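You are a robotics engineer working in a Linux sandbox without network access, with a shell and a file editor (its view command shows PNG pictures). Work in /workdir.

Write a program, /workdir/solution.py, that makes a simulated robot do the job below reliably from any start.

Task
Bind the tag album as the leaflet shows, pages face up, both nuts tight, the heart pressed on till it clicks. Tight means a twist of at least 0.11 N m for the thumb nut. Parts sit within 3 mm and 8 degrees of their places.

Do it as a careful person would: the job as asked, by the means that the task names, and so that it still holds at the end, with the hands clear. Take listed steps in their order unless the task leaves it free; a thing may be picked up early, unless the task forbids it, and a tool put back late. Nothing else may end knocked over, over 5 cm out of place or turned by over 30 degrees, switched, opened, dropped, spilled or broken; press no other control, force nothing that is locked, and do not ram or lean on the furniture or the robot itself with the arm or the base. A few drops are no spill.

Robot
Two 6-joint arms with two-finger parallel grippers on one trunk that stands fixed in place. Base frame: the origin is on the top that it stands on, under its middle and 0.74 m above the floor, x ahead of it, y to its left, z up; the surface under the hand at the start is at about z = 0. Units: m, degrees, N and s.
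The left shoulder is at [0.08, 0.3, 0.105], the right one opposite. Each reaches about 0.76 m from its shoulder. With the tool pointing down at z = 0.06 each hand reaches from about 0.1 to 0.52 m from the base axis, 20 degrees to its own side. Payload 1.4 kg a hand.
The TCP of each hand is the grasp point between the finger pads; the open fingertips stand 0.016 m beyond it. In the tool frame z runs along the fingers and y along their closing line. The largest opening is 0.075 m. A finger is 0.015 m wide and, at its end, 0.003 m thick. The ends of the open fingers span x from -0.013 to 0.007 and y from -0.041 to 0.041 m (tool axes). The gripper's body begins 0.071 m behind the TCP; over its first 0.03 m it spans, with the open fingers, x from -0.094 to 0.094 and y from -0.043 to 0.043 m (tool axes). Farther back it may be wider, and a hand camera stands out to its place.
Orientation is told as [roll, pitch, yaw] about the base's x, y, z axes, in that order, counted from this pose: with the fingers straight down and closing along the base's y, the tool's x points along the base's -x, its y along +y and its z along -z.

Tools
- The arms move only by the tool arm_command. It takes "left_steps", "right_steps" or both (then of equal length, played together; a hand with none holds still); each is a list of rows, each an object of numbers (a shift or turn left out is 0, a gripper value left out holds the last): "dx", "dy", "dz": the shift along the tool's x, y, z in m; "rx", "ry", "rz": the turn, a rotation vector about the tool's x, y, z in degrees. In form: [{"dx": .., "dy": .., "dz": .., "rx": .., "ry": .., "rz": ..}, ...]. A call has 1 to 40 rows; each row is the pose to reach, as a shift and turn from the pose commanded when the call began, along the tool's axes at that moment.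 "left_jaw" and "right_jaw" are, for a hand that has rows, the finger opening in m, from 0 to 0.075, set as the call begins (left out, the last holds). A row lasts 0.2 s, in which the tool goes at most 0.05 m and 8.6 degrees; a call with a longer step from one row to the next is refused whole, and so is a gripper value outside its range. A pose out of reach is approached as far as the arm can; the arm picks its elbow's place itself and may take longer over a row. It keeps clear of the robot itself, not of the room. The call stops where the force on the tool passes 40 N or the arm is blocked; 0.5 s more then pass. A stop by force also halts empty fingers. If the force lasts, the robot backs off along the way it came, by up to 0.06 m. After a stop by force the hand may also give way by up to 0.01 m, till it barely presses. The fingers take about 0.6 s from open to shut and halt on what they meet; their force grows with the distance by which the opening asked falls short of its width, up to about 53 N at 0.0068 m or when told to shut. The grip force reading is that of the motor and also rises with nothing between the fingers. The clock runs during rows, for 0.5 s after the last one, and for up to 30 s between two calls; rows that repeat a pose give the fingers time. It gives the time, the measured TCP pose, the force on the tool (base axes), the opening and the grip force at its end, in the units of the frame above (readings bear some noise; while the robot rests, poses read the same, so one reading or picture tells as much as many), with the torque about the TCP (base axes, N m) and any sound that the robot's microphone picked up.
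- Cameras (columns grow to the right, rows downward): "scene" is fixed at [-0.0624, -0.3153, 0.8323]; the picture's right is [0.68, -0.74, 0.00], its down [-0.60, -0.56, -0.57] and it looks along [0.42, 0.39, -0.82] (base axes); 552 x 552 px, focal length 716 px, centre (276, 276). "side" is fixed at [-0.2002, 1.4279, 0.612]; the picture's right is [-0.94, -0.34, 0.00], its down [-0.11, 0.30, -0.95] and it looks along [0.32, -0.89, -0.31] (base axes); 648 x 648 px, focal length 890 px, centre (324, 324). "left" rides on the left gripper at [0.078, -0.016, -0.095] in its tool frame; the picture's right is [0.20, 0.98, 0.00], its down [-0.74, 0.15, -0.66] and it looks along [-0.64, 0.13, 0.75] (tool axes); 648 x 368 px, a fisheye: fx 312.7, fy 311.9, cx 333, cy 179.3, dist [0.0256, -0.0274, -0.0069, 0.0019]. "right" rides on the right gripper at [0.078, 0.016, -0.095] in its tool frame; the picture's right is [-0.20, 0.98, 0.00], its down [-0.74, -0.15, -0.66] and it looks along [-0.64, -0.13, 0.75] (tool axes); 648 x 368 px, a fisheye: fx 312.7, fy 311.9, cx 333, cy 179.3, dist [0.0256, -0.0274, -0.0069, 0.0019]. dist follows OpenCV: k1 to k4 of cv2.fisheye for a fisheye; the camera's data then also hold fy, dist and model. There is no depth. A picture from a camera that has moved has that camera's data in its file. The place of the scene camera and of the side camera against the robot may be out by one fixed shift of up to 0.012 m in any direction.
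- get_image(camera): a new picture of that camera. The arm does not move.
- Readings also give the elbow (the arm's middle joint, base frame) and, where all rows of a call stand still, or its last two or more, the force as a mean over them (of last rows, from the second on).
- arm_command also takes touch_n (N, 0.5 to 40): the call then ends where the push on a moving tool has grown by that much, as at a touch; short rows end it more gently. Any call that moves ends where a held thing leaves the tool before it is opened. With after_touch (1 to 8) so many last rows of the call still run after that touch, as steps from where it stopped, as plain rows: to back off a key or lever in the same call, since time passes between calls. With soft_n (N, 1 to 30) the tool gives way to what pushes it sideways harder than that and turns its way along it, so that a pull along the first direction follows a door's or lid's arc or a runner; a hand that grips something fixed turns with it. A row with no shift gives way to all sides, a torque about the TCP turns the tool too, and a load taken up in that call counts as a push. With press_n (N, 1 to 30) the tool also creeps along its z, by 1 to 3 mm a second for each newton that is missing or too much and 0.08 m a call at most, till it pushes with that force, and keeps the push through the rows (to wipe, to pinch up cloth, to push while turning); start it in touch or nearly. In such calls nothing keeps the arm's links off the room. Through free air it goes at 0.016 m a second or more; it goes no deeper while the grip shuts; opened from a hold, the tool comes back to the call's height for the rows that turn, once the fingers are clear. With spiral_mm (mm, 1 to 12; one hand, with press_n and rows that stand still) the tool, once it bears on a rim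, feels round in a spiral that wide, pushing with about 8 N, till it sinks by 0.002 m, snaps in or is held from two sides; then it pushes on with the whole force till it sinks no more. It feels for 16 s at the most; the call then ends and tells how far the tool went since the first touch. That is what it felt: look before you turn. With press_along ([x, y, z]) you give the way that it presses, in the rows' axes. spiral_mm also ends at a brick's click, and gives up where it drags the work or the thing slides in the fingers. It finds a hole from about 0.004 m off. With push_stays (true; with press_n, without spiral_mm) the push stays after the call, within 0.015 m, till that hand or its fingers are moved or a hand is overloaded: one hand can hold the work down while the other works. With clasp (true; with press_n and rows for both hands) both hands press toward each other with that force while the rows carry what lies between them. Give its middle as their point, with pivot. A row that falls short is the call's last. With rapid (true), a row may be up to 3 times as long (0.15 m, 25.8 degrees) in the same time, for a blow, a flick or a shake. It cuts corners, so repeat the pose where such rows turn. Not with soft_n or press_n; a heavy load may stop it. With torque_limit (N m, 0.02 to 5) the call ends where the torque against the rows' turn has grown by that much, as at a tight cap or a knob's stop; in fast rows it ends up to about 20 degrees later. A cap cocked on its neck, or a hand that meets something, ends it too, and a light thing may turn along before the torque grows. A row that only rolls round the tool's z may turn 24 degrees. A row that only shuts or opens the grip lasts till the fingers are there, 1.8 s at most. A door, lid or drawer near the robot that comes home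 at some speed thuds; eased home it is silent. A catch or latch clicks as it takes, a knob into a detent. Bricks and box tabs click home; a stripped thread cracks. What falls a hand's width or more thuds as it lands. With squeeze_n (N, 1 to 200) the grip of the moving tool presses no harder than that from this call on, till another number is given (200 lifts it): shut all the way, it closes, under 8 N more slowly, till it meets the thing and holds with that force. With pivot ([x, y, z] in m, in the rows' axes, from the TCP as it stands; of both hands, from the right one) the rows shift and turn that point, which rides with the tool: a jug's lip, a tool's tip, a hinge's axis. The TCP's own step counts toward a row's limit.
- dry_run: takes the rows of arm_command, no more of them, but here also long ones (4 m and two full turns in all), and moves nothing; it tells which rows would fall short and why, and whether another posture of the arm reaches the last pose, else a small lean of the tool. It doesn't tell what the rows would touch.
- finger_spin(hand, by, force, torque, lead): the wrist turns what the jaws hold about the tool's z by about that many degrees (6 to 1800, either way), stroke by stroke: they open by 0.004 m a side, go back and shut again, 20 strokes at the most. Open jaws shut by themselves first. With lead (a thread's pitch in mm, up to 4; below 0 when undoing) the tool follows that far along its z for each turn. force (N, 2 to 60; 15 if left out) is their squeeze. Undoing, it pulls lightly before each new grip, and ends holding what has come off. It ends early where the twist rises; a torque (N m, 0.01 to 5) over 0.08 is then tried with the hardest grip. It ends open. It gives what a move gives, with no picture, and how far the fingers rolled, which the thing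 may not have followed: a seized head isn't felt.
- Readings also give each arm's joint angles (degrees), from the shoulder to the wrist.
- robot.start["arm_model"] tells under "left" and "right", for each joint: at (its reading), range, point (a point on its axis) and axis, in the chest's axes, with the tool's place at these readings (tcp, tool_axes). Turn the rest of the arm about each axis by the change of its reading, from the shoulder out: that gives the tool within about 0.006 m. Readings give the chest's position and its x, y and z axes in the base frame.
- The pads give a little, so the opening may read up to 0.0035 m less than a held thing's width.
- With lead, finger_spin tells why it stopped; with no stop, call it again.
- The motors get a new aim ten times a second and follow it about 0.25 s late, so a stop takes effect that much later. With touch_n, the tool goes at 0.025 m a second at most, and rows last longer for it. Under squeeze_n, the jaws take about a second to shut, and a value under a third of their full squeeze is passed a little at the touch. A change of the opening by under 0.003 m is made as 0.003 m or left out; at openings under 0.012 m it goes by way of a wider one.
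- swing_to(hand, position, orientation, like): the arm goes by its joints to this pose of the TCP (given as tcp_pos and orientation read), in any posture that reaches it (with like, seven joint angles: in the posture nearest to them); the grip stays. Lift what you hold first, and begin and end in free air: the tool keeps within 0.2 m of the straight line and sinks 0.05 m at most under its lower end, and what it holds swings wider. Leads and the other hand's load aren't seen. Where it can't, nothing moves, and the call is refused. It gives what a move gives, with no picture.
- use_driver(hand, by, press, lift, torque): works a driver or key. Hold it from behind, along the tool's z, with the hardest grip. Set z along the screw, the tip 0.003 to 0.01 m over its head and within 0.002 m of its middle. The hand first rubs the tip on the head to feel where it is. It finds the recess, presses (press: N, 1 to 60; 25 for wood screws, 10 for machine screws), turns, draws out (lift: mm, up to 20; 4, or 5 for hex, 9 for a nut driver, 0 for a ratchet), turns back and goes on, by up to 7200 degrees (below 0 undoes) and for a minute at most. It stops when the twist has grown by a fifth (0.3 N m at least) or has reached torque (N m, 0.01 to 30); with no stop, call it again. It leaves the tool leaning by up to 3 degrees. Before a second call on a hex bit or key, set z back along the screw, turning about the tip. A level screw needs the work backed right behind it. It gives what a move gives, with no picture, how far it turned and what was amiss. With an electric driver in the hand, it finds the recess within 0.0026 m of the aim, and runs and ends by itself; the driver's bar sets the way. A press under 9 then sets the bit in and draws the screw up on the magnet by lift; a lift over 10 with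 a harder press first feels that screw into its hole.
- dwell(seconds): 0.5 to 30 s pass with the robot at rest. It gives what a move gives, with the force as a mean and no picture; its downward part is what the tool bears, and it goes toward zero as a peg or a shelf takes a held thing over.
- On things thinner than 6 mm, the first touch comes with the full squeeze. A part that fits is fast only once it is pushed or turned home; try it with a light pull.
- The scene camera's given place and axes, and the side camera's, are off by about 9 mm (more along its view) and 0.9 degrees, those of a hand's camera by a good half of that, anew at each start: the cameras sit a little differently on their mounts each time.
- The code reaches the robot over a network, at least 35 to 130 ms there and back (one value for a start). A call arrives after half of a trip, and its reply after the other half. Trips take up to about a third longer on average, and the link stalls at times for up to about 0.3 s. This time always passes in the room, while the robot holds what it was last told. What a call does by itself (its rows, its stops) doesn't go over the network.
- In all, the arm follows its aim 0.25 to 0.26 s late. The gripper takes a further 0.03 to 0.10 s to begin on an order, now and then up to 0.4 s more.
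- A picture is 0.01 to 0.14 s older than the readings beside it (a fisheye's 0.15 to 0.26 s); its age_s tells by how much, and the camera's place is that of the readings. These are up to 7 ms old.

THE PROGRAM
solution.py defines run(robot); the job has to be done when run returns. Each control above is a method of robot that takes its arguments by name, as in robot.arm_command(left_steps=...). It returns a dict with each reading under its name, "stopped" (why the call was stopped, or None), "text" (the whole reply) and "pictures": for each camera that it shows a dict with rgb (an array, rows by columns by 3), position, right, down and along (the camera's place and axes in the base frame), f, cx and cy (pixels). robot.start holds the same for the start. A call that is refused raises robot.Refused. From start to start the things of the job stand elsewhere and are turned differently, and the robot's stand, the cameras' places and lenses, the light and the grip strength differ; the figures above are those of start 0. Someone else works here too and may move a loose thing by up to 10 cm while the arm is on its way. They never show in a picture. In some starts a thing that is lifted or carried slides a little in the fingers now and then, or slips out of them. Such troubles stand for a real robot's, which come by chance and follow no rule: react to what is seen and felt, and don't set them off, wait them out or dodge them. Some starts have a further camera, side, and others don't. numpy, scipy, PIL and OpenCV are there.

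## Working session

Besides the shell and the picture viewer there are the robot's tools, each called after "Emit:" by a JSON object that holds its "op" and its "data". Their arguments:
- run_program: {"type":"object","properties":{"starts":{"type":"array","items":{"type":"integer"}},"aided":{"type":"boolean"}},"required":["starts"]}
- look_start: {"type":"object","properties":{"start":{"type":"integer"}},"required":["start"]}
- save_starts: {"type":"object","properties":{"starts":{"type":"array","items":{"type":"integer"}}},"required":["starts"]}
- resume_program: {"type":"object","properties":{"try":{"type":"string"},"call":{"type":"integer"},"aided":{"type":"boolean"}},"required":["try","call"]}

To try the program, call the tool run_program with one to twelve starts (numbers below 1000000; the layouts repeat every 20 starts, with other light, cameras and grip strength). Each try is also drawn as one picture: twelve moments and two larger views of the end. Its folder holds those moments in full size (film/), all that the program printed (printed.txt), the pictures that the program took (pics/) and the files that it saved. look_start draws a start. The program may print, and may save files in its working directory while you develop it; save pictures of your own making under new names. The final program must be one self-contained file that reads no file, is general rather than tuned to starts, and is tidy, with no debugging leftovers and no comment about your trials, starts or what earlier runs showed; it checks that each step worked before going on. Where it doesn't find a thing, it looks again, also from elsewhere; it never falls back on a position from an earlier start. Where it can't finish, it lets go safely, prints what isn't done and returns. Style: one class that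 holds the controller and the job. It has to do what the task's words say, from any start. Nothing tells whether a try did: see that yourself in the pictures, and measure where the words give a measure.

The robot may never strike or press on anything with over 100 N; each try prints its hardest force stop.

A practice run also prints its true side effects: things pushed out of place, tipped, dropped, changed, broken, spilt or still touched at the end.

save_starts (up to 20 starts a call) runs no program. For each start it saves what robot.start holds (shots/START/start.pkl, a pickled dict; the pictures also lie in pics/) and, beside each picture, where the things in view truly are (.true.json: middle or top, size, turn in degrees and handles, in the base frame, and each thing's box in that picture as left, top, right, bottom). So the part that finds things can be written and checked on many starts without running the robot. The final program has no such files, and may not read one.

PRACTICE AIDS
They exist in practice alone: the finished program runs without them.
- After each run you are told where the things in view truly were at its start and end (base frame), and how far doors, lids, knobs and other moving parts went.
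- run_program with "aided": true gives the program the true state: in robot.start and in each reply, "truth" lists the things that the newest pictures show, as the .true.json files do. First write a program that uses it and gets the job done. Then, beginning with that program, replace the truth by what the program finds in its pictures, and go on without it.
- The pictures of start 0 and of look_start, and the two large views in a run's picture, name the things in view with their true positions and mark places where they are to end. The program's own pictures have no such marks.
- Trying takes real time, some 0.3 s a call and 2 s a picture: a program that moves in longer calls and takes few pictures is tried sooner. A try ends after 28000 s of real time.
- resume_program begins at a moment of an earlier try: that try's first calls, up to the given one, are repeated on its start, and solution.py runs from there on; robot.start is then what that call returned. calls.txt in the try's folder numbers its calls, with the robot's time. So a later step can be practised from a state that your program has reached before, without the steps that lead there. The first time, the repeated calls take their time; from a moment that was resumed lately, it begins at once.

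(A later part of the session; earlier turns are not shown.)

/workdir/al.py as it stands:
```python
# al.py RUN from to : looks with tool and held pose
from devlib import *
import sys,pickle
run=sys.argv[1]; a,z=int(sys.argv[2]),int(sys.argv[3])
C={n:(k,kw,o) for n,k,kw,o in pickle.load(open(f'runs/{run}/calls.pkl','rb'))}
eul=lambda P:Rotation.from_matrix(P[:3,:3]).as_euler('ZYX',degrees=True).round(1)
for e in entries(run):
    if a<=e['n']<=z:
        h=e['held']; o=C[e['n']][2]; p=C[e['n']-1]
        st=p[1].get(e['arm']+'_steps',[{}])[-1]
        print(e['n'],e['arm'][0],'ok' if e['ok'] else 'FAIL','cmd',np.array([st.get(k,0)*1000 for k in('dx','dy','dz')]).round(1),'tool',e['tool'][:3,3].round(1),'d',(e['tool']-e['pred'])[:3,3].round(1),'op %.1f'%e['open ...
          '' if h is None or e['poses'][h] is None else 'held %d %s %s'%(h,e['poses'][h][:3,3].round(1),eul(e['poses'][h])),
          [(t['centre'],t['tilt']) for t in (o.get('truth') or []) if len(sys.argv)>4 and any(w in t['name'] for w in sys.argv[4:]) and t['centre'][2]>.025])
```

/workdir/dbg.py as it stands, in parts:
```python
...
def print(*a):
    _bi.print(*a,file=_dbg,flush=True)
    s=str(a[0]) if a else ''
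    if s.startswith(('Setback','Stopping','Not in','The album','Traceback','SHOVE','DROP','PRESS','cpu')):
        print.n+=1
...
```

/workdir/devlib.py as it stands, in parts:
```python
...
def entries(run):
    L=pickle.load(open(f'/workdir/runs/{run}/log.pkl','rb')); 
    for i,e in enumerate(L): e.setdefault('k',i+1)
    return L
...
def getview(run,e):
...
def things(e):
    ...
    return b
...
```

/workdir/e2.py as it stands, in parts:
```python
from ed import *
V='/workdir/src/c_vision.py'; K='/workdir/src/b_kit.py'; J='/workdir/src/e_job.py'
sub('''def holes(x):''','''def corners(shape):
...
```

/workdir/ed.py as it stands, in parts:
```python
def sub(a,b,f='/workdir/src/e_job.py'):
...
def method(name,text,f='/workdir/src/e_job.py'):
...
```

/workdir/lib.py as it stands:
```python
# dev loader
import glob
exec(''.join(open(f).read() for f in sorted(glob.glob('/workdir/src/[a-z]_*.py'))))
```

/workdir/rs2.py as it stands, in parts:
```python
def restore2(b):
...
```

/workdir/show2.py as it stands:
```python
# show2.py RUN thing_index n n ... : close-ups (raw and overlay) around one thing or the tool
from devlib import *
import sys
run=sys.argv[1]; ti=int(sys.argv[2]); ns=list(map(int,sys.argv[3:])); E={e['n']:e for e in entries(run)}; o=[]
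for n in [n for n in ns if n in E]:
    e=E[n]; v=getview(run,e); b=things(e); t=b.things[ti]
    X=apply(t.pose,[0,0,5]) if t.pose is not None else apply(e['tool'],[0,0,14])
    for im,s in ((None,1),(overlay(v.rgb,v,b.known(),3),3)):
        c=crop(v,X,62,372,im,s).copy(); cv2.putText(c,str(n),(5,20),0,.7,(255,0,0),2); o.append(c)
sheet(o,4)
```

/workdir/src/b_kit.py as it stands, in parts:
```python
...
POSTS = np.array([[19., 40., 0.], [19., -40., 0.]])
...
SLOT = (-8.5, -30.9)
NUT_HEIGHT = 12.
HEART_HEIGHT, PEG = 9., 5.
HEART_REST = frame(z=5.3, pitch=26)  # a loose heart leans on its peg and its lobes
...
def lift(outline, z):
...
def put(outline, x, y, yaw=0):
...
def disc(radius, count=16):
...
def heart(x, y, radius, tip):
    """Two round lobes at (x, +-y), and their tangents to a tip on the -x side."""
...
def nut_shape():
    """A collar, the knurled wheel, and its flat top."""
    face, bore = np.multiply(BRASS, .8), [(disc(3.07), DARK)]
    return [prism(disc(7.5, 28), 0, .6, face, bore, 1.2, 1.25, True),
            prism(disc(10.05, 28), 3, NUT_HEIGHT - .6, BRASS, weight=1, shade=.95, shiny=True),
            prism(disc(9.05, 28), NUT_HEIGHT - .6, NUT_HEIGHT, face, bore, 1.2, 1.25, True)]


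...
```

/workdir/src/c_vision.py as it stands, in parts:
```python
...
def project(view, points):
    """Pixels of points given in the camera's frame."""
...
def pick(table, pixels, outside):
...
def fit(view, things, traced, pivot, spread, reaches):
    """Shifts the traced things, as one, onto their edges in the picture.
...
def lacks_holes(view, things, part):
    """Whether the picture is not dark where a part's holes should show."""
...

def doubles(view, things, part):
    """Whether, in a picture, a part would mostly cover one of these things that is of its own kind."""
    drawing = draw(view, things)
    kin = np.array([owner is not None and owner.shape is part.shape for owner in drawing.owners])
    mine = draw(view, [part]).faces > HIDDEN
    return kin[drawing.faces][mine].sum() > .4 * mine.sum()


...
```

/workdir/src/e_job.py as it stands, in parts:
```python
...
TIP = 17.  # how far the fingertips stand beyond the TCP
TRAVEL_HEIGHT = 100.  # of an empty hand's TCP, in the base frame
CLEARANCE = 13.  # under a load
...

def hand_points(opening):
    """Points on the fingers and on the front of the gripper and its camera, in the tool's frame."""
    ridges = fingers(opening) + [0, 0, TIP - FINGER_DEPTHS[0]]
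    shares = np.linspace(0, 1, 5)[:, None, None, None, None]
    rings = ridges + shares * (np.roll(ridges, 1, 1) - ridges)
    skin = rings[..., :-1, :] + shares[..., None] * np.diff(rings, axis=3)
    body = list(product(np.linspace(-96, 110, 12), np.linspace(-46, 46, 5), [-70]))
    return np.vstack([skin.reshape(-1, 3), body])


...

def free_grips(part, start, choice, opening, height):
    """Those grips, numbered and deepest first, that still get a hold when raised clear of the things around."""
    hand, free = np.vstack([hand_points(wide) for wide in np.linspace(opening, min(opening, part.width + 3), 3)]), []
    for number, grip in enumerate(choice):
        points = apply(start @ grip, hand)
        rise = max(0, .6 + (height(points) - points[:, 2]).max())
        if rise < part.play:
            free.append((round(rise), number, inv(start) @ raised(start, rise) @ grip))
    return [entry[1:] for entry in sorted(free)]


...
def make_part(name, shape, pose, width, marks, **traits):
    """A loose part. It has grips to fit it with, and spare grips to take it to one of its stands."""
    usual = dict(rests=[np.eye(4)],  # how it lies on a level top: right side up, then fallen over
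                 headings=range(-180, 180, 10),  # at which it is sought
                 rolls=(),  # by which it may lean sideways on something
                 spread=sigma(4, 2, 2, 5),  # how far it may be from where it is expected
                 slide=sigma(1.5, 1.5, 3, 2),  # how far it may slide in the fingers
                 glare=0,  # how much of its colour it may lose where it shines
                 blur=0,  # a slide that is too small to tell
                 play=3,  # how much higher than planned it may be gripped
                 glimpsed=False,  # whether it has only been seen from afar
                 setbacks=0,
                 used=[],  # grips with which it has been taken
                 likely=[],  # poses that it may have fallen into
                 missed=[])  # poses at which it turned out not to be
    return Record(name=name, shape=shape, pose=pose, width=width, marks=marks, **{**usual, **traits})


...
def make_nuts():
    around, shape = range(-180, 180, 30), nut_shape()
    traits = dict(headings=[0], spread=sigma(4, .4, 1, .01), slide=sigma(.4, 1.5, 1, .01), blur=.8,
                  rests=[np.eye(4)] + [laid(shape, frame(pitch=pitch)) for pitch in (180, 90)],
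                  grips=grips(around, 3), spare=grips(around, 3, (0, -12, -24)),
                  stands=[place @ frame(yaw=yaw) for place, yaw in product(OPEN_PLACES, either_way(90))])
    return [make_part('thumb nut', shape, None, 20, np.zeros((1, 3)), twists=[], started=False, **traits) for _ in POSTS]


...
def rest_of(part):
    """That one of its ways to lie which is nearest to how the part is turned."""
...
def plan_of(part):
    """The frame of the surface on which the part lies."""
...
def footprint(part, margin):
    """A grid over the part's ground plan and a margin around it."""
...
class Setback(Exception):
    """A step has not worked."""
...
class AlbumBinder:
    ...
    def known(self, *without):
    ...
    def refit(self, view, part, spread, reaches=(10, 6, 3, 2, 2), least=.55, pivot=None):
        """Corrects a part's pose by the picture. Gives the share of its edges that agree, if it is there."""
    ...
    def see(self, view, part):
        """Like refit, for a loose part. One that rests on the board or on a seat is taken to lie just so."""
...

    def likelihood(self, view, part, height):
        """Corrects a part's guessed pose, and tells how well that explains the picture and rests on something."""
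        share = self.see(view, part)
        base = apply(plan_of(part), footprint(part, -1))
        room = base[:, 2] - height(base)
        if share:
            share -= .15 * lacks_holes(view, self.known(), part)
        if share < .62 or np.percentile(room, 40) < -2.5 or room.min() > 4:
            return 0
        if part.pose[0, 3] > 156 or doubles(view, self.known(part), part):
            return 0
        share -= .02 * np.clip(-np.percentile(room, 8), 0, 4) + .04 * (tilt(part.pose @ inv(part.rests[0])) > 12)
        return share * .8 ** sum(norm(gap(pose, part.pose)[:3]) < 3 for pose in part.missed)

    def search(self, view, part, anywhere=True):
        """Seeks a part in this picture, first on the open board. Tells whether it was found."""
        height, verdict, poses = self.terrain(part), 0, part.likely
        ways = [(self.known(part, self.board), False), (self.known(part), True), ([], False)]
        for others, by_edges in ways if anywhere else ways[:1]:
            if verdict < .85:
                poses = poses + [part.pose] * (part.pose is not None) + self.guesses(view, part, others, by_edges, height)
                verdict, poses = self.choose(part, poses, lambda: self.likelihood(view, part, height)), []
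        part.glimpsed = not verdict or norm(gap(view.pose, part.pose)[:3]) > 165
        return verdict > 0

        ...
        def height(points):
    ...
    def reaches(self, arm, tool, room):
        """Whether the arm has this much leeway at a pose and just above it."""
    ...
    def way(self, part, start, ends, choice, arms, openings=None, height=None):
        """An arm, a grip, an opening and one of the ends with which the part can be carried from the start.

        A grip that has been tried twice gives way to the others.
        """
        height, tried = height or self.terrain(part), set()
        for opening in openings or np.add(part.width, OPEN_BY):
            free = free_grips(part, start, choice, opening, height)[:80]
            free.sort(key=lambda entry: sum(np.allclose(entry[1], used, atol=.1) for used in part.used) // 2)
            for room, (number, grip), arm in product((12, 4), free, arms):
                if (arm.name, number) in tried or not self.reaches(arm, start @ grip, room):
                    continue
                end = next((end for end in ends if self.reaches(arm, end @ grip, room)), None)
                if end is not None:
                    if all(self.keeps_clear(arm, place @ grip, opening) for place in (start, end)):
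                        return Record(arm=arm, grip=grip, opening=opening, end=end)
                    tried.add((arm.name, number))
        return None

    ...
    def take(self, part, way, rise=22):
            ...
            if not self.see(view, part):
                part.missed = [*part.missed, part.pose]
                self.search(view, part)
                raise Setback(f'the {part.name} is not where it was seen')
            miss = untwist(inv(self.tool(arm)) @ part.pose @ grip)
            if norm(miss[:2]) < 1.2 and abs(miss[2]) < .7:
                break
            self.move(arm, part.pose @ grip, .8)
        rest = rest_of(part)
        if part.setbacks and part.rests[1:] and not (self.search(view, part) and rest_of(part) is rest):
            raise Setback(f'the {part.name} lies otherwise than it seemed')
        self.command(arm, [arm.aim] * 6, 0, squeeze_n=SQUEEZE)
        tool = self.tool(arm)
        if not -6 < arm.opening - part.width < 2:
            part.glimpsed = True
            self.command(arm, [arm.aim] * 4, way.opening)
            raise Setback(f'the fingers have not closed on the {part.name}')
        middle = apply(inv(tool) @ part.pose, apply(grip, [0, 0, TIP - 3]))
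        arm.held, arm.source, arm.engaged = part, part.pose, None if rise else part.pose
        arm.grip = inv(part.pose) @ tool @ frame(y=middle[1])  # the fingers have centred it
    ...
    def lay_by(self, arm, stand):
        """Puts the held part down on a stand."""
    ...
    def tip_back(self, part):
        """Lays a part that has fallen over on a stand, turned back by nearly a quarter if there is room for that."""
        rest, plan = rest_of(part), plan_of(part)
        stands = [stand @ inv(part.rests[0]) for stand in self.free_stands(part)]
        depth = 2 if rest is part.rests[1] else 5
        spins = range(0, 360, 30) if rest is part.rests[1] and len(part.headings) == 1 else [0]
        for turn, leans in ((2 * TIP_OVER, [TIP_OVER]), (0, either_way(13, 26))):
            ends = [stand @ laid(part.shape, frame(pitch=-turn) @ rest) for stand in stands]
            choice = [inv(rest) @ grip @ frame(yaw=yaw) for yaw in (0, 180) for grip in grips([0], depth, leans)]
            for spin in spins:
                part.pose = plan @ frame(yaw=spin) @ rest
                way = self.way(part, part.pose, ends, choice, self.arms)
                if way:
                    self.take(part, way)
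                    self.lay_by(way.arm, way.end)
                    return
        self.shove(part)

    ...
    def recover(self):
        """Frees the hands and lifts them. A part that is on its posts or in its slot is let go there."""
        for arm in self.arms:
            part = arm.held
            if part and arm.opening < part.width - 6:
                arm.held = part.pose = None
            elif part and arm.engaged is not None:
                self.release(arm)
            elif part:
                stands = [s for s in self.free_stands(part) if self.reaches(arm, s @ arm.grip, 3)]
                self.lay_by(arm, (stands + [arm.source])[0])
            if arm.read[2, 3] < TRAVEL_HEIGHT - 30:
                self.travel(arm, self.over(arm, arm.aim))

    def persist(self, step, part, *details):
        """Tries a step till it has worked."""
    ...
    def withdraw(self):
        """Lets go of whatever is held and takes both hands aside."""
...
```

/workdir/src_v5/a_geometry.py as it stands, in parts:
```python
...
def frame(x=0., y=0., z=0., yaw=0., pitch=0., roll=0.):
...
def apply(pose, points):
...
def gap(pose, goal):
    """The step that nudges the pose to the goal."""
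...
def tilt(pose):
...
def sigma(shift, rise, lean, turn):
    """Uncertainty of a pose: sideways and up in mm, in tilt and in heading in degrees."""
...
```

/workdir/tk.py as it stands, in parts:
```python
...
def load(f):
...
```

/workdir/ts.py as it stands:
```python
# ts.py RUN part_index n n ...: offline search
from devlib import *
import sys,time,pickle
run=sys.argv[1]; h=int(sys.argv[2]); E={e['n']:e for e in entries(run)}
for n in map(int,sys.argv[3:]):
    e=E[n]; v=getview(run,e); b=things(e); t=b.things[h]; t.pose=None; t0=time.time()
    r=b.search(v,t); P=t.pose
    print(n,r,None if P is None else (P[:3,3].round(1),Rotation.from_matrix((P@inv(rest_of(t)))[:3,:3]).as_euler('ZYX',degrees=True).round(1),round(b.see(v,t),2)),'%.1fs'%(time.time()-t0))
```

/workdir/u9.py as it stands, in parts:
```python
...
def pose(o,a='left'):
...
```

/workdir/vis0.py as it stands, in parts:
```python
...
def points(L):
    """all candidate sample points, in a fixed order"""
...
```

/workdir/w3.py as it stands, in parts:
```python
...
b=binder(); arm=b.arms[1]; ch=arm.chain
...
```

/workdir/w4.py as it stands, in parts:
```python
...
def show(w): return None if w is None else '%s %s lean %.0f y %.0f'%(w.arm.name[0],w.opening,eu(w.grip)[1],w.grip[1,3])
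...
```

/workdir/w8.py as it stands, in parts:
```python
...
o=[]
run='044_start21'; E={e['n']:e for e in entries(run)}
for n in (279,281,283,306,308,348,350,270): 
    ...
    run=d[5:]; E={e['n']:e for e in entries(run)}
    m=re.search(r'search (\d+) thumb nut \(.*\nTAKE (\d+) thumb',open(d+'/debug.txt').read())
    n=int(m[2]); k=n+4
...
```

View /workdir/v/a.png

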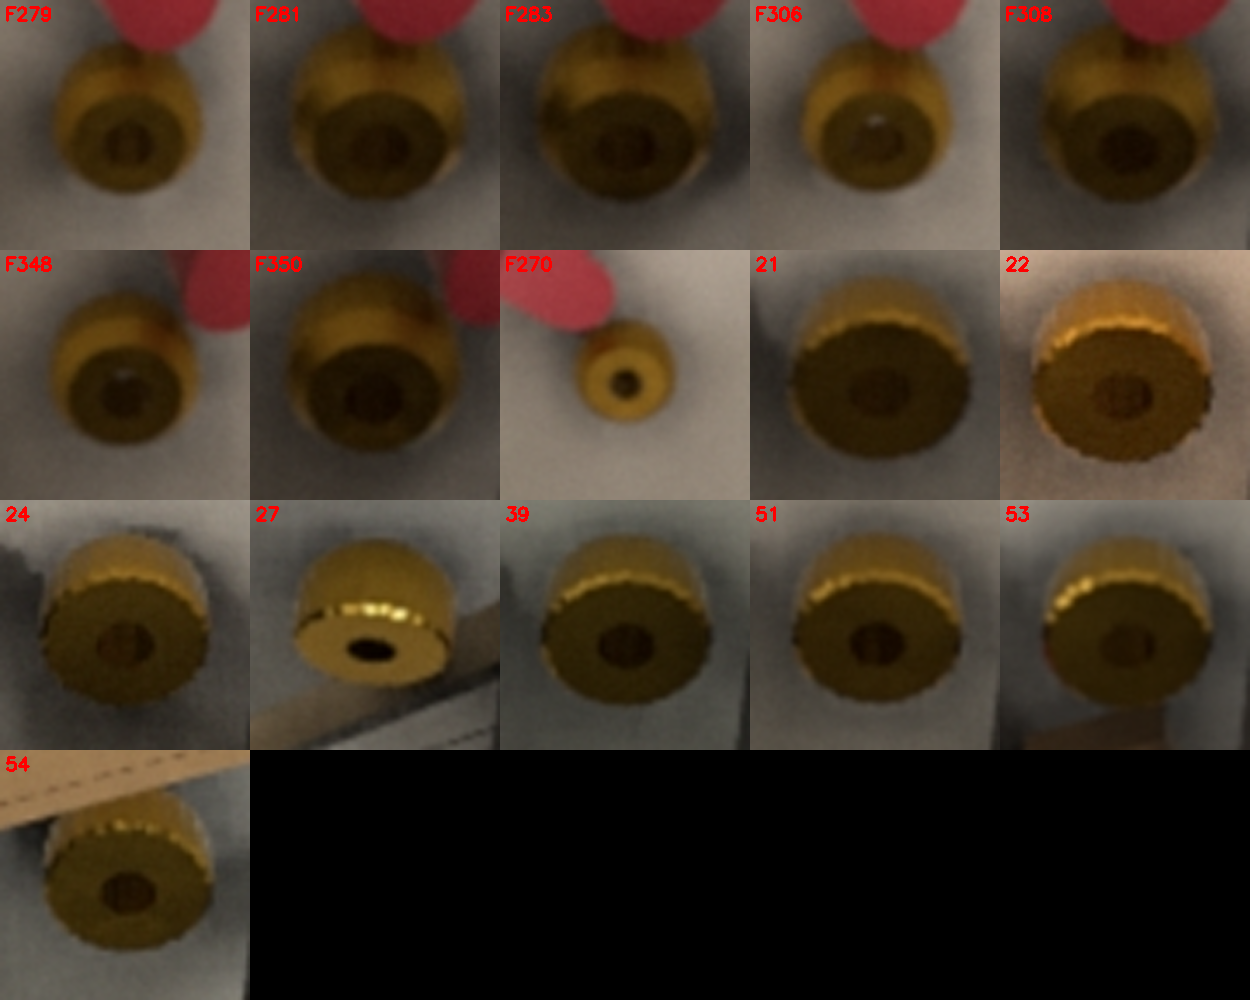

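```bash
cd /workdir; cat > w9.py <<'E'
from devlib import *
import re
FL=frame(z=12,pitch=180)
def ring(v,P,r):
    px=project(v,apply(inv(v.pose)@P,lift(disc(r,32),NUT_HEIGHT)))
    return cv2.remap(v.image.mean(2),px[None].astype(np.float32),None,cv2.INTER_LINEAR)[0], pick(v.hidden,px,True)
def both(run,e,xy,h):
    v=getview(run,e); b=things(e); t=b.things[h]; out=[]
    if run=='044_start21' and e['n']>268: b.heart.pose=frame(34,92,0,108)@HEART_REST; b.refit(v,b.heart,b.heart.spread)
    for R in (np.eye(4),FL):
        t.pose=frame(*xy)@R
        sh,(a,),(vis,)=fit(v,b.known(),[t],t.pose,sigma(3,.02,.02,.01),(10,6,3,2,2)); P=sh@frame(*xy)
        (i,h1),(o,h2)=ring(v,P,5.5),ring(v,P,8.1)
        q=abs(np.log((o+3)/(i+3)))[~(h1|h2)]
        out+=[a,a/max(vis,1e-9)]+(list(np.percentile(q,[50,75])) if len(q) else [-1,-1])
    return '%s %d d%.0f up %.0f %.2f ev %.2f %.2f| flip %.0f %.2f ev %.2f %.2f'%(run,e['n'],norm(v.pose[:3,3]-[*xy,6]),*out)
run='044_start21'; E={e['n']:e for e in entries(run)}
for n in (279,281,283,306,308,348,350,270,272,288,295): print('F',both(run,E[n],(55.6,111.5),13))
for d in sorted(glob.glob('runs/04[014]*')):
    run=d[5:]; E={e['n']:e for e in entries(run)}
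    for j,m in enumerate(re.finditer(r'TAKE (\d+) thumb',open(d+'/debug.txt').read())):
        n=int(m[1]); 
        if j>1 or run=='044_start21' and j: continue
        ks=[k for k in range(n+1,n+12) if k in E]; 
        ks=ks[:[E[k]['held'] is not None for k in ks+[ks[-1]]].index(True)] if any(E[k]['held'] is not None for k in ks) else []
        if not ks: continue
        k=ks[-1]; h=min((13,14),key=lambda h:1e9 if E[k]['poses'][h] is None else norm(E[k]['poses'][h][:2,3]-E[k]['tool'][:2,3]))
        print('U',both(run,E[k],E[k]['poses'][h][:2,3],h))
E
python w9.py
```

```text
F 044_start21 279 d147 up 11 0.96 ev 0.41 0.52| flip 22 0.91 ev 0.56 0.83
F 044_start21 281 d126 up 7 0.66 ev 0.40 0.55| flip 23 0.84 ev 0.65 0.81
F 044_start21 283 d124 up 4 0.33 ev 0.41 0.59| flip 20 0.80 ev 0.69 0.82
F 044_start21 306 d146 up 12 0.88 ev 0.47 0.68| flip 22 0.93 ev 0.70 0.79
F 044_start21 308 d125 up 7 0.42 ev 0.42 0.62| flip 24 0.82 ev 0.67 0.78
F 044_start21 348 d146 up 10 0.88 ev 0.61 0.78| flip 30 0.93 ev 0.80 0.95
F 044_start21 350 d125 up 8 0.66 ev 0.67 0.80| flip 26 0.82 ev 0.78 0.98
F 044_start21 270 d220 up 21 0.97 ev 0.13 0.22| flip 17 0.97 ev 0.13 0.21
F 044_start21 272 d226 up 16 0.84 ev 0.20 0.28| flip 17 0.98 ev 0.19 0.27
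F 044_start21 288 d231 up 19 0.77 ev 0.20 0.32| flip 18 0.94 ev 0.18 0.28
F 044_start21 295 d162 up 12 0.88 ev 0.47 0.54| flip 27 0.91 ev 0.53 0.62Traceback (most recent call last):
  File "/workdir/w9.py", line 21, in <module>
    for j,m in enumerate(re.finditer(r'TAKE (\d+) thumb',open(d+'/debug.txt').read())):
                                                         ~~~~^^^^^^^^^^^^^^^^
FileNotFoundError: [Errno 2] No such file or directory: 'runs/040_start20/debug.txt'
```

```bash
cd /workdir; sed -i "s#open(d+'/debug.txt').read()#open((glob.glob(d+'/debug.txt')+[d+'/printed.txt'])[0]).read()#; s#runs/04\[014\]\*#runs/0[34][01456789]*#" w9.py; python w9.py 2>&1 | grep -v '^F' | awk '{print}' | sort -k9 -n -r | awk 'NR<=22'; python w9.py | grep -c '^U'
```

```text
U 040_start25 359 d142 up 16 0.86 ev 0.12 0.21| flip 16 0.81 ev 0.41 0.82
U 044_start39 411 d133 up 12 0.86 ev 0.10 0.15| flip 15 0.76 ev 0.22 0.77
U 041_start25 341 d142 up 15 0.93 ev 0.10 0.17| flip 15 0.72 ev 0.32 0.82
U 040_start20 319 d141 up 18 0.91 ev 0.09 0.15| flip 17 0.84 ev 0.20 0.74
U 044_start46 476 d140 up 17 0.90 ev 0.08 0.14| flip 17 0.81 ev 0.22 0.63
U 041_start30 304 d127 up 10 0.72 ev 0.08 0.16| flip 12 0.56 ev 0.37 0.68
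U 031_start1 240 d139 up 15 0.93 ev 0.08 0.12| flip 19 0.83 ev 0.25 0.76
U 044_start37 290 d140 up 15 0.90 ev 0.07 0.11| flip 20 0.94 ev 0.18 0.80
U 044_start22 280 d124 up 9 0.63 ev 0.07 0.12| flip 15 0.73 ev 0.20 0.77
U 044_start21 263 d125 up 12 0.81 ev 0.07 0.12| flip 15 0.73 ev 0.13 0.79
U 040_start29 431 d128 up 14 0.83 ev 0.07 0.12| flip 16 0.73 ev 0.26 0.79
U 040_start28 416 d143 up 15 0.93 ev 0.07 0.13| flip 17 0.88 ev 0.19 0.89
U 040_start23 280 d128 up 14 0.72 ev 0.07 0.13| flip 18 0.87 ev 0.14 0.75
U 040_start20 438 d141 up 15 0.77 ev 0.07 0.10| flip 13 0.64 ev 0.26 0.56
U 036_start7 267 d141 up 15 0.93 ev 0.07 0.11| flip 17 0.85 ev 0.17 0.76
U 044_start54 471 d134 up 20 0.95 ev 0.06 0.12| flip 18 0.84 ev 0.19 0.82
U 044_start39 279 d132 up 18 0.94 ev 0.06 0.10| flip 18 0.83 ev 0.20 0.72
U 044_start37 432 d140 up 14 0.75 ev 0.06 0.09| flip 14 0.68 ev 0.34 0.55
U 044_start35 398 d130 up 11 0.69 ev 0.06 0.08| flip 14 0.66 ev 0.26 0.49
U 044_start24 463 d133 up 15 0.81 ev 0.06 0.13| flip 16 0.80 ev 0.27 0.79
U 044_start54 330 d134 up 14 0.93 ev 0.05 0.08| flip 16 0.78 ev 0.25 0.65
U 044_start51 321 d132 up 18 0.94 ev 0.05 0.09| flip 18 0.81 ev 0.29 0.77
48
```

```bash
cd /workdir; cat > e3.py <<'E'
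from ed import *
V='/workdir/src/c_vision.py'
sub('''def doubles(''','''def is_even(view, pose, radius):
    """Whether a round face, near where this pose has it, is of one shade out to this radius."""
    light, contrasts = np.log(view.image.mean(2) + 3), []
    for x, y in product((-1, 0, 1), repeat=2):
        rings = (apply(inv(view.pose) @ pose, lift(put(disc(r, 32), x, y), 0)) for r in (.68 * radius, radius))
        inner, outer = (pick(light, project(view, ring), 0) for ring in rings)
        contrasts.append(np.percentile(abs(outer - inner), 75))
    return min(contrasts) < .3


def doubles(''',V)
E
python e3.py; ./mk.sh; cat lib.py | head; cat > w10.py <<'E'
exec(open('w9.py').read().split("def both")[0])
def ev(v,pose,radius=8.1):
    light, c = np.log(v.image.mean(2) + 3), []
    for x, y in product((-1, 0, 1), repeat=2):
        rings = (apply(inv(v.pose) @ pose, lift(put(disc(r, 32), x, y), 0)) for r in (.68 * radius, radius))
        inner, outer = (pick(light, project(v, ring), 0) for ring in rings)
        c.append(np.percentile(abs(outer - inner), 75))
    return min(c)
def both(run,e,xy,h):
    v=getview(run,e); b=things(e); t=b.things[h]; out=[]
    if run=='044_start21' and e['n']>268: b.heart.pose=frame(34,92,0,108)@HEART_REST; b.refit(v,b.heart,b.heart.spread)
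    for R in (np.eye(4),FL):
        t.pose=frame(*xy)@R
        sh,(a,),(vis,)=fit(v,b.known(),[t],t.pose,sigma(3,.02,.02,.01),(10,6,3,2,2)); P=sh@frame(*xy,12)
        out+=[ev(v,P)]
    return '%s %d d%.0f %.2f %.2f'%(run,e['n'],norm(v.pose[:3,3]-[*xy,6]),*out)
exec("run='044_start21'"+open('w9.py').read().split("\nrun='044_start21'")[1])
E
python w10.py > /tmp/o.txt; grep ^F /tmp/o.txt; grep ^U /tmp/o.txt | sort -k6 -n -r | head -6;  grep ^U /tmp/o.txt | sort -k5 -n -r | head -3
```

```text
1712 solution.py
# dev loader
import glob
exec(''.join(open(f).read() for f in sorted(glob.glob('/workdir/src/[a-z]_*.py'))))
F 044_start21 279 d147 0.34 0.51
F 044_start21 281 d126 0.40 0.63
F 044_start21 283 d124 0.49 0.57
F 044_start21 306 d146 0.46 0.65
F 044_start21 308 d125 0.44 0.66
F 044_start21 348 d146 0.43 0.79
F 044_start21 350 d125 0.42 0.76
F 044_start21 270 d220 0.17 0.17
F 044_start21 272 d226 0.15 0.14
F 044_start21 288 d231 0.20 0.21
F 044_start21 295 d162 0.43 0.46
U 040_start25 359 d142 0.14 0.53
U 041_start25 341 d142 0.10 0.33
U 044_start37 290 d140 0.12 0.32
U 040_start29 431 d128 0.08 0.32
U 044_start54 471 d134 0.08 0.31
U 036_start7 267 d141 0.11 0.31
U 040_start25 359 d142 0.14 0.53
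U 044_start46 476 d140 0.13 0.23
U 044_start39 411 d133 0.13 0.22
```

```bash
cd /workdir; cat > e4.py <<'E'
from ed import *
V='/workdir/src/c_vision.py'
sub("    light, contrasts = np.log(view.image.mean(2) + 3), []","    light, steps = np.log(view.image.mean(2) + 3), []",V)
sub("        contrasts.append(np.percentile(abs(outer - inner), 75))\n    return min(contrasts) < .3","        steps.append(np.percentile(abs(outer - inner), 75))\n    return min(steps) < .25",V)
method('likelihood','''
    def likelihood(self, view, part, height):
        """Corrects a part's guessed pose, and tells how well that explains the picture and rests on something."""
        share, rest, plan = self.see(view, part), rest_of(part), plan_of(part)
        base = apply(plan, footprint(part, -1))
        room = base[:, 2] - height(base)
        if share:
            share -= .15 * lacks_holes(view, self.known(), part)
        if share < .62 or np.percentile(room, 40) < -2.5 or room.min() > 4:
            return 0
        if part.pose[0, 3] > 156 or doubles(view, self.known(part), part):
            return 0
        upright = rest is part.rests[0]
        if part.is_round and tilt(rest) < 45 and is_even(view, plan @ frame(z=NUT_HEIGHT), COLLAR + .6) != upright:
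            share -= .35  # upside down, a nut shows its collar in place of its wide top
        share -= .02 * np.clip(-np.percentile(room, 8), 0, 4) + .04 * (tilt(plan) > 12) + .12 * (not upright)
        return share * .8 ** sum(norm(gap(pose, part.pose)[:3]) < 3 for pose in part.missed)
''')
K='/workdir/src/b_kit.py'
sub("NUT_HEIGHT = 12.\n","NUT_HEIGHT, COLLAR = 12., 7.5  # and the radius of its foot\n",K)
sub("disc(7.5, 28)","disc(COLLAR, 28)",K)
sub("                 rolls=(),","                 is_round=False,\n                 rolls=(),")
sub("traits = dict(headings=[0], spread","traits = dict(is_round=True, headings=[0], spread")
sub("rest is part.rests[1] and len(part.headings) == 1","rest is part.rests[1] and part.is_round")
sub('''        rest = rest_of(part)
        if part.setbacks and part.rests[1:] and not (self.search(view, part) and rest_of(part) is rest):
            raise Setback(f'the {part.name} lies otherwise than it seemed')
''','''        if part.setbacks and part.rests[1:]:
            seen, rest = part.pose, rest_of(part)
            if not self.search(view, part) or rest_of(part) is not rest:
                raise Setback(f'the {part.name} lies otherwise than it seemed')
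            part.pose = seen
''')
sub('''def hand_points(opening):''','''def hand_points(opening):''')
sub('''    body = list(product(np.linspace(-96, 110, 12), np.linspace(-46, 46, 5), [-70]))
    return np.vstack([skin.reshape(-1, 3), body])
''','''    return np.vstack([skin.reshape(-1, 3), BODY])
''')
sub('''TRAVEL_HEIGHT = 100.''','''BODY = np.array(list(product(np.linspace(-96, 110, 12), np.linspace(-46, 46, 5), [-70])))  # the gripper's front
TRAVEL_HEIGHT = 100.''')
sub('''                end = next((end for end in ends if self.reaches(arm, end @ grip, room)), None)
''','''                roomy = (end for end in ends if headroom(apply(end @ grip, BODY), height) > 0)
                end = next((end for end in roomy if self.reaches(arm, end @ grip, room)), None)
''')
sub('''        points = apply(start @ grip, hand)
        rise = max(0, .6 + (height(points) - points[:, 2]).max())
''','''        rise = max(0, .6 - headroom(apply(start @ grip, hand), height))
''')
sub('''def free_grips(''','''def headroom(points, height):
    """How far the points stay above the things, whose height is told by this function."""
    return (points[:, 2] - height(points)).min()


def free_grips(''')
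sub('''                self.lay_by(arm, (stands + [arm.source])[0])
''','''                self.lay_by(arm, (stands + [arm.source])[0])
                part.glimpsed = True
''')
E
python e4.py; cat rs.py rs2.py; cat > ex15.py <<'E'
VERBOSE=False
def main(b):
    restore2(b)
    b.heart.pose=frame(34,92,0,108)@HEART_REST
    n=b.nuts[0]; n.pose=None; n.setbacks=1
    b.persist(b.fasten,n,POSTS[0])
    b.withdraw()
E
python ts.py 044_start21 13 279 | cat
```

```text
def restore(b):
    S=_pk.loads(STATE)
    b.origin=S['origin']
    for t,u in zip(b.things,S['things']): t.pose=u.pose
    for a,u in zip(b.arms,S['arms']): a.mount,a.sightings,a.errors=u.mount,u.sightings,u.errors
def tr(b,name='nut'):
    T=b.robot.truth or []
    return [(t['name'][:9],t['centre'],t['yaw'],t['tilt']) for t in T if name in t['name'] and t['centre'][2]>.025]
def restore2(b):
    restore(b); L=_pk.loads(LOOKS)
    for a in b.arms:
        a.sightings=[]; read,joints=a.read,a.joints
        for e in L:
            if e['arm']==a.name and e['ok']: a.read,a.joints=e['read'],e['joints']; b.learn(a,e['tool'])
        a.read,a.joints=read,joints
        if L[-1]['arm']==a.name and L[-1]['held'] is not None: a.held=b.things[L[-1]['held']]; a.grip=L[-1]['grip']; a.source=a.held.stands[0]
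279 True (array([ 54.9, 111. ,  -0. ]), array([ 0., -0., -0.]), np.float64(0.97)) 2.5s
```

```bash
cd /workdir; cat > e5.py <<'E'
from ed import *
sub('''        upright = rest is part.rests[0]
        if part.is_round and tilt(rest) < 45 and is_even(view, plan @ frame(z=NUT_HEIGHT), COLLAR + .6) != upright:
            share -= .35  # upside down, a nut shows its collar in place of its wide top
''','''        upright = rest is part.rests[0]
        if part.is_round and tilt(rest) < 45 and is_near(view, part):  # upside down, a nut shows its narrow collar
            share -= .35 * (is_even(view, plan @ frame(z=NUT_HEIGHT), COLLAR + .6) != upright)
''')
sub("part.glimpsed = not verdict or norm(gap(view.pose, part.pose)[:3]) > 165","part.glimpsed = not (verdict and is_near(view, part))")
sub('''def is_even(''','''def is_near(view, part):
    """Whether a part is near enough to the camera for its details to show."""
    return norm(gap(view.pose, part.pose)[:3]) < 165


def is_even(''','/workdir/src/c_vision.py')
E
python e5.py; sed -i 's/t=b.things\[h\]; t.pose=None; t0/t=b.things[h]; t.pose=None; t.setbacks=1; t0/; s/round(b.see(v,t),2))/round(b.see(v,t),2),[r is rest_of(t) for r in t.rests].index(True))/' ts.py; python ts.py 044_start21 13 270 272 279 281 283 295 306 308 348 350 257 259 263; ./st2.sh 044_start21 268 ex15.py; sed -n 265,272p runs/044_start21/calls.txt | cut -c1-150
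```

```text
270 True (array([ 55.5, 111.4,   0. ]), array([0., 0., 0.]), np.float64(0.96), 0) 4.2s
272 True (array([ 46.6, 110.9,  30.5]), array([-58.9,  -0.2,   0.5]), np.float64(0.92), 1) 12.9s
279 True (array([ 55.9, 112.1,  12. ]), array([-120.,   -0.,    0.]), np.float64(0.92), 1) 11.4s
281 True (array([ 55.8, 111.9,  12. ]), array([-80.,  -0.,   0.]), np.float64(0.86), 1) 10.4s
283 True (array([ 55.9, 111.7,  12. ]), array([40., -0., -0.]), np.float64(0.76), 1) 10.6s
295 True (array([ 56. , 111.3,  12. ]), array([-163.9,   -0. ,   -0. ]), np.float64(0.89), 1) 12.5s
306 True (array([ 56. , 112.1,  12. ]), array([-159.9,    0. ,   -0. ]), np.float64(0.91), 1) 11.2s
308 True (array([ 56. , 112.1,  12. ]), array([-80.2,  -0. ,   0. ]), np.float64(0.84), 1) 10.2s
348 True (array([ 56.2, 112.1,  12. ]), array([-79.4,   0. ,   0. ]), np.float64(0.89), 1) 11.5s
350 True (array([ 56.2, 112. ,  12. ]), array([82.5, -0. ,  0. ]), np.float64(0.81), 1) 10.1s
257 True (array([109.8, 100. ,   0. ]), array([-0.,  0., -0.]), np.float64(0.87), 0) 3.8s
259 True (array([110.9,  99.7,   0. ]), array([-0.,  0., -0.]), np.float64(0.81), 0) 10.6s
263 True (array([110.4,  99.9,   0. ]), array([-0.,  0., -0.]), np.float64(0.86), 0) 3.6s
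1850 solution.py
265 618.2 s arm_command
266 618.3 s get_image
267 621.8 s arm_command
268 625.4 s arm_command
269 632.0 s arm_command
270 632.1 s get_image
271 636.4 s arm_command
272 636.5 s get_image
```

Emit:
{"op": "resume_program", "data": {"try": "044_start21", "call": 268}}

```text
start 21: the program ran to its end; ended at 1937 s after 413 calls; force stops 0; side effects: none; picture: runs/045_start21/film.png
truly, at the start (base frame, m): spine strip middle [0.257, 0.005, 0.021], turned 0.0 degrees; album page middle [0.327, 0.32, 0.022], turned -90.0 degrees; spine strip middle [0.257, -0.041, 0.021], turned 0.0 degrees; album page middle [0.227, 0.32, 0.022], turned -90.0 degrees; spine strip middle [0.257, -0.087, 0.021], turned 0.0 degrees; album page middle [0.422, 0.32, 0.022], turned -90.0 degrees; spine strip middle [0.257, -0.133, 0.021], turned 0.0 degrees; album front cover middle [0.417, -0.075, 0.023], turned -90.0 degrees; thumb nut middle [0.349, 0.005, 0.017], turned -72.0 degrees; thumb nut middle [0.432, 0.22, 0.017], turned -85.0 degrees; heart brad middle [0.363, 0.215, 0.018], turned 8.0 degrees; folded teal t-shirt middle [0.282, -0.284, 0.03], turned -89.0 degrees; folded teal t-shirt middle [0.288, -0.279, 0.01], turned -91.0 degrees; album kit board middle [0.322, 0.12, 0.01], turned -90.0 degrees; album back cover middle [0.287, 0.12, 0.029], turned -90.0 degrees; album leaflet middle [0.595, 0.162, 0.133], turned -90.0 degrees
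truly, at the end (base frame, m): spine strip middle [0.306, 0.12, 0.015], turned -90.0 degrees; album page middle [0.287, 0.12, 0.021], turned -90.0 degrees; spine strip middle [0.306, 0.119, 0.022], turned -90.0 degrees; album page middle [0.287, 0.119, 0.027], turned -90.0 degrees; spine strip middle [0.306, 0.12, 0.029], turned -91.0 degrees; album page middle [0.287, 0.12, 0.034], turned -90.0 degrees; spine strip middle [0.306, 0.12, 0.036], turned -90.0 degrees; album front cover middle [0.287, 0.119, 0.042], turned -90.0 degrees; thumb nut middle [0.349, 0.005, 0.017], turned -72.0 degrees; thumb nut middle [0.398, 0.204, 0.021], turned 90.0 degrees; heart brad middle [0.356, 0.212, 0.018], turned 18.0 degrees; album kit board middle [0.322, 0.12, 0.01], turned -90.0 degrees; album back cover middle [0.287, 0.12, 0.029], turned -90.0 degrees; folded teal t-shirt middle [0.282, -0.284, 0.03], turned -89.0 degrees; folded teal t-shirt middle [0.288, -0.279, 0.01], turned -91.0 degrees; album leaflet middle [0.595, 0.162, 0.133], turned -90.0 degrees
Setback: the thumb nut has shifted in the fingers [16].
Setback: the thumb nut is not where it was seen [31].
Setback: the fingers have not closed on the thumb nut [50].
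Setback: the thumb nut lies otherwise than it seemed [80].
Setback: the fingers have not closed on the thumb nut [100].
Setback: the thumb nut lies otherwise than it seemed [114].
solution.py:1438: UserWarning: Gimbal lock detected. Setting third angle to zero since it is not possible to uniquely determine all angles.
  self.take(part, way)
SHOVE 219 thumb nut
Traceback (most recent call last):
  File "solution.py", line 1823, in run
    try: main(b)
         ~~~~^^^
  File "solution.py", line 1849, in main
    b.persist(b.fasten,n,POSTS[0])
    ~~~~~~~~~^^^^^^^^^^^^^^^^^^^^^
  File "solution.py", line 1801, in persist
    print('== %s call %d t %.0f'%(part.name,self.robot.n,self.robot.t)); super().persist(step,part,*d)
                                                                         ~~~~~~~~~~~~~~~^^^^^^^^^^^^^^
  File "solution.py", line 1696, in persist
    raise Setback(f'the {part.name} could not be put in its place')
<run_path>.Setback: the thumb nut could not be put in its place [413]

cpu 556.919527342 t 1936.9
```

```bash
cd /workdir; cut -c1-170 runs/045_start21/debug.txt | head -70; python al.py 045_start21 1 60 | cut -c1-200
```

```text
== thumb nut call 0 t 0
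  search 8 thumb nut (array([ 55.24, 108.39,   0.  ]), 0, 0, 'rest', 0)
TAKE 14 thumb nut left 36 [-0.  0. 20.] [-0.  0. -0.] ()
Setback: the thumb nut has shifted in the fingers [16].
LAYBY 16 thumb nut [ 75. 115.   0.] 0.0
  search 22 thumb nut (array([ 55.58, 111.98,   0.  ]), 0, 0, 'rest', 0)
TAKE 27 thumb nut left 36 [ 0.  0. 20.] [ 0.  0. -0.] ()
  search 31 thumb nut (array([ 56.02, 111.84,  12.  ]), 100, 0, 'rest', 1)
Setback: the thumb nut is not where it was seen [31].
TAKE 37 thumb nut left 36 [-8.8  0.  -6. ] [-180.  -39. -180.] ()
  search 48 thumb nut (array([ 56.08, 112.04,  12.  ]), 16, 0, 'rest', 1)
Setback: the fingers have not closed on the thumb nut [50].
  search 53 thumb nut (array([ 55.97, 111.82,  12.  ]), -100, 0, 'rest', 1)
TAKE 58 thumb nut left 36 [-0. -0. -7.] [ -0.   0. 180.] ()
  search 62 thumb nut (array([ 56.02, 111.85,  12.  ]), 100, 0, 'rest', 1)
LAYBY 65 thumb nut [ 75. 115.  12.] 90.00000000000001
  search 71 thumb nut (array([ 76.78, 113.59,   0.  ]), 0, 0, 'rest', 0)
  search 73 thumb nut (array([ 76.81, 113.5 ,   0.  ]), 0, 0, 'rest', 0)
TAKE 75 thumb nut left 36 [ 0. -0. 20.] [-120.    0.    0.] ()
  search 80 thumb nut (array([ 76.3 , 112.15,  12.  ]), 102, 0, 'rest', 1)
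Setback: the thumb nut lies otherwise than it seemed [80].
TAKE 86 thumb nut left 36 [-8.8  0.  -6. ] [180. -39. 180.] ()
  search 98 thumb nut (array([ 76.99, 113.2 ,  12.  ]), 95, 0, 'rest', 1)
Setback: the fingers have not closed on the thumb nut [100].
  search 103 thumb nut (array([ 73.2 , 106.85,  -0.  ]), 0, 0, 'rest', 0)
TAKE 108 thumb nut left 36 [ 0. -0. 20.] [-120.    0.    0.] ()
  search 114 thumb nut (array([ 73.58, 105.96,  12.  ]), 134, 0, 'rest', 1)
Setback: the thumb nut lies otherwise than it seemed [114].
TAKE 120 thumb nut left 36 [-8.8 -0.  -6. ] [  0.  39. 180.] ()
  search 128 thumb nut (array([ 73.44, 105.32,  12.  ]), -138, 0, 'rest', 1)
LAYBY 131 thumb nut [ 75.   121.03  12.2 ] 90.00000000000001
  search 138 thumb nut (array([ 81.62, 124.38,  10.05]), 71, 0, 'rest', 2)
  search 140 thumb nut None
  search 143 thumb nut (array([ 80.51, 121.58,  10.05]), -90, 0, 'rest', 2)
TAKE 146 thumb nut left 36 [-12.  -0.   6.] [ -0. -90.   0.] ()
  search 150 thumb nut (array([ 81.75, 124.74,  10.05]), 88, 0, 'rest', 2)
LAYBY 153 thumb nut [ 69.   115.    10.05] 0.0
  search 159 thumb nut (array([ 69.65, 116.31,  10.05]), -175, 0, 'rest', 2)
  search 161 thumb nut (array([ 69.73, 116.21,  10.05]), -177, 0, 'rest', 2)
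TAKE 163 thumb nut left 36 [-11.9  -0.    6. ] [ -0. -90.   0.] ()
  search 167 thumb nut (array([ 69.75, 116.12,  10.05]), -180, 0, 'rest', 2)
LAYBY 170 thumb nut [ 69.   115.    10.05] 0.0
  search 176 thumb nut (array([ 69.47, 118.27,  10.05]), -177, 0, 'rest', 2)
  search 178 thumb nut (array([ 69.28, 118.34,  10.05]), -174, 0, 'rest', 2)
TAKE 180 thumb nut left 36 [-12.8   0.    2.9] [180. -77. 180.] ()
  search 184 thumb nut (array([ 69.35, 118.53,  10.05]), -180, 0, 'rest', 2)
LAYBY 187 thumb nut [ 69.   115.    10.05] 0.0
  search 193 thumb nut (array([ 70.01, 113.06,  10.05]), -173, 0, 'rest', 2)
  search 195 thumb nut (array([ 70.05, 113.05,  10.05]), -173, 0, 'rest', 2)
SHOVE 219 thumb nut
  after 226
Setback: the thumb nut is out of reach [226].
  search 229 thumb nut (array([73.53, 79.81, 10.05]), 177, 0, 'rest', 2)
TAKE 234 thumb nut left 36 [-12.8   0.    2.9] [180. -77. 180.] ()
  search 238 thumb nut (array([73.52, 79.43, 10.05]), -171, 0, 'rest', 2)
LAYBY 241 thumb nut [69.   85.   10.05] 0.0
  search 247 thumb nut (array([70.53, 81.68, 10.05]), 176, 0, 'rest', 2)
  search 249 thumb nut (array([70.38, 81.74, 10.05]), 173, 0, 'rest', 2)
TAKE 251 thumb nut left 36 [-12.7   0.   -0.1] [180. -64. 180.] ()
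  search 255 thumb nut None
Setback: the thumb nut lies otherwise than it seemed [255].
  search 258 thumb nut (array([70.45, 81.63, 10.05]), -174, 0, 'rest', 2)
  search 260 thumb nut (array([70.45, 81.71, 10.05]), -177, 0, 'rest', 2)
TAKE 265 thumb nut left 36 [-12.7  -0.   -0.1] [180. -64. 180.] ()
  search 269 thumb nut (array([73.57, 76.48, 10.05]), -110, 0, 'rest', 2)
  held: opening 18.9 grip [-12.3  -0.7  -0. ] [ 165.  -63. -164.]
LAYBY 272 thumb nut [69.   85.   10.05] 0.0
  search 278 thumb nut (array([69.35, 85.  , 10.05]), -167, 0, 'rest', 2)
  search 280 thumb nut (array([69.27, 84.95, 10.05]), -179, 0, 'rest', 2)
TAKE 282 thumb nut left 36 [-12.  -0.   6.] [ -0. -90.   0.] ()
3 l FAIL cmd [ -9.1 -27.7 -33.9] tool [ 49.8  98.6 124.9] d [ 0.  -0.3  0.2] op 74.5 held 13 [ 51.9  98.1 104.8] [128.    3.8  -2. ] []
5 l FAIL cmd [23.6 -6.2 -0.1] tool [ 26.4  89.2 124.9] d [-0.3  0.3 -0.1] op 74.5 held 13 [ 28.6  88.7 104.8] [125.7   3.8  -2.1] []
8 r ok cmd [ 50.6 376.7  19.6] tool [  -3.5 -134.   126.4] d [-0.6 -2.5  0.3] op 75.0  []
16 l FAIL cmd [ -39.4 -181.3  119.3] tool [ 55.1 107.6  45.9] d [ 0.3 -0.5 -0.2] op 37.0 held 13 [ 55.9 107.6  25.7] [119.7   0.2  -0. ] []
22 l ok cmd [ -5.5 -26.7 -62.9] tool [ 54.1 122.4 125.4] d [0.6 0.1 0.4] op 75.0  []
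29 l ok cmd [-5.  -9.5 78.9] tool [ 55.4 112.3  45.2] d [-0.2  0.  -0.3] op 35.9  []
31 l ok cmd [-0.8 -1.6 24.8] tool [ 54.4 111.6  19.7] d [-0.1  0.1 -0. ] op 35.9  []
39 l ok cmd [-8.3  0.5 41.7] tool [ 59.4 119.2  44.1] d [-0.  -0.7  0.1] op 35.9  []
41 l ok cmd [-17.3  -0.3  19.5] tool [ 58.7 119.   19.8] d [ 0.2 -0.6 -0.2] op 35.9  []
43 l ok cmd [-1.4  0.8  0.6] tool [ 59.4 118.4  21.4] d [-0.1 -0.3  0.4] op 35.9  []
45 l ok cmd [-3.2  1.4  0.9] tool [ 56.5 120.2  21.8] d [-0.1 -0.3 -0. ] op 35.9  []
47 l ok cmd [-3.3 -2.1  2.2] tool [ 56.8 119.8  21.3] d [-0.1 -0.1  0.1] op 35.9  []
53 l ok cmd [ 48.   16.9 -24.7] tool [ 32.  103.6 125.7] d [0.2 0.7 0. ] op 75.0  []
60 l ok cmd [-23.    5.3  80.2] tool [ 55.7 111.8  44.2] d [-0.1 -0.4  0. ] op 35.9  []
```

```bash
cd /workdir; python show2.py 045_start21 13 11 13 16 27 31 44 
```

```text
(no output)
```

```bash
cd /workdir; python - <<'E'
import pickle
C={n:(k,kw,o) for n,k,kw,o in pickle.load(open('runs/045_start21/calls.pkl','rb'))}
for n in (48,49,50,98,99,100,128,129,130,131,132,133,134,135):
    k,kw,o=C[n]; print(n,k,kw.get('left_jaw'),o.get('left_gripper_width'),o.get('left_grasp_force'),o.get('left_tcp_pos'),o.get('left_orientation'),o.get('left_force'),o.get('stopped'))
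E
python al.py 045_start21 86 140 | cut -c1-200; python show2.py 045_start21 13 47 97 127 131 138 150
```

```text
48 arm_command None 0.0357 0.1 [0.3815, 0.238, 0.0338] [4.5, 41.1, 70.6] [-1.5, -0.8, 4.8] None
49 arm_command 0.0 0.0286 12.7 [0.3814, 0.2377, 0.0336] [3.9, 41.0, 69.6] [-3.0, 0.6, 5.6] None
50 arm_command 0.036 0.0363 0.1 [0.3806, 0.2376, 0.0338] [4.1, 41.2, 69.7] [-2.9, 0.0, 3.7] None
98 arm_command None 0.0355 0.1 [0.4047, 0.2386, 0.0392] [3.9, 40.6, 73.8] [4.9, -1.3, 18.0] None
99 arm_command 0.0 0.0 5.8 [0.4014, 0.2402, 0.0403] [4.1, 41.1, 73.7] [1.4, -0.5, 17.4] None
100 arm_command 0.036 0.0353 0.1 [0.4123, 0.2365, 0.0402] [-0.5, 40.6, 70.4] [5.3, -2.0, 17.9] None
128 get_image None None None None None None None
129 arm_command 0.0 0.0191 13.2 [0.3987, 0.23, 0.0296] [-3.6, -40.5, -109.3] [0.3, 0.1, 0.4] None
130 arm_command None 0.0191 13.2 [0.3985, 0.2302, 0.0516] [-3.9, -40.5, -109.2] [0.0, 0.9, 0.1] None
131 get_image None None None None None None None
132 arm_command None 0.0191 13.4 [0.3987, 0.2404, 0.0524] [6.2, 39.2, 91.7] [2.4, 0.5, 0.2] None
133 arm_command None 0.0191 12.9 [0.3989, 0.2401, 0.0469] [6.5, 39.1, 91.9] [-0.1, 0.4, 0.3] None
134 arm_command None 0.0191 12.9 [0.3996, 0.2406, 0.0361] [6.0, 39.0, 91.6] [-0.8, 0.4, 1.8] None
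135 arm_command 0.032 0.0321 0.1 [0.3992, 0.2408, 0.0366] [6.3, 39.4, 92.2] [1.4, -0.3, 2.9] None
89 l ok cmd [-3.5 -0.2  4.1] tool [ 79.1 118.1  40.8] d [-0.8 -1.8 -2.2] op 35.9  []
91 l ok cmd [-16.6  -0.8  15.9] tool [ 80.2 119.4  26.1] d [0.  0.1 0.3] op 35.9  []
93 l ok cmd [-6.5  1.6  6.2] tool [ 86.1 119.8  27.5] d [ 1.  -0.7  1.1] op 35.7  []
95 l ok cmd [-5.3  7.1  6.7] tool [ 83.9 120.1  27.2] d [ 0.1 -0.2  0.3] op 35.7  []
97 l ok cmd [-5.7  4.7  6.7] tool [ 84.  120.4  27.5] d [0.5 0.1 0.6] op 35.7  []
103 l ok cmd [ 56.2  11.3 -48.3] tool [ 53.2 111.4 123.6] d [ 0.3  0.3 -0.1] op 75.0  []
110 l ok cmd [-21.7  -1.9  81.4] tool [ 73.9 106.6  45.5] d [ 0.  -0.2  0.6] op 36.3  []
112 l ok cmd [ 0.9  1.3 25.5] tool [ 73.6 106.9  19.1] d [ 0.6 -0.2 -0.1] op 36.3  []
114 l ok cmd [ 0.3 -0.3 -0.5] tool [ 73.1 107.3  20.2] d [-0.6 -0.1  0.1] op 36.3  []
122 l ok cmd [ 2.1  3.4 46.2] tool [ 76.6 115.1  43.8] d [ 0.8  0.5 -0. ] op 36.3  []
124 l ok cmd [15.6  0.7 19.6] tool [ 77.1 113.6  16.9] d [-0.2 -0.5 -0.1] op 36.3  []
126 l ok cmd [-0.5 -0.3 -0.7] tool [ 76.  114.3  18.7] d [0.3 0.2 0.2] op 36.3  []
128 l ok cmd [-0.   0.2  0.4] tool [ 77.  113.8  18. ] d [-0.2 -0.2 -0.3] op 36.3  []
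131 l ok cmd [-14.7  -0.7 -16.7] tool [ 76.8 114.2  40.1] d [0.5 0.8 0.1] op 19.1 held 13 [ 73.8 106.2  34.1] [-111.4   -0.2  179.7] []
138 l ok cmd [ 42.5  29.2 -44.5] tool [ 52.7 114.  125.6] d [0.3 0.8 0.1] op 74.8  []
140 l ok cmd [-5.7 -1.7  0.2] tool [ 58.6 113.6 126.2] d [-0.  -0.5 -0.1] op 74.8  []
```

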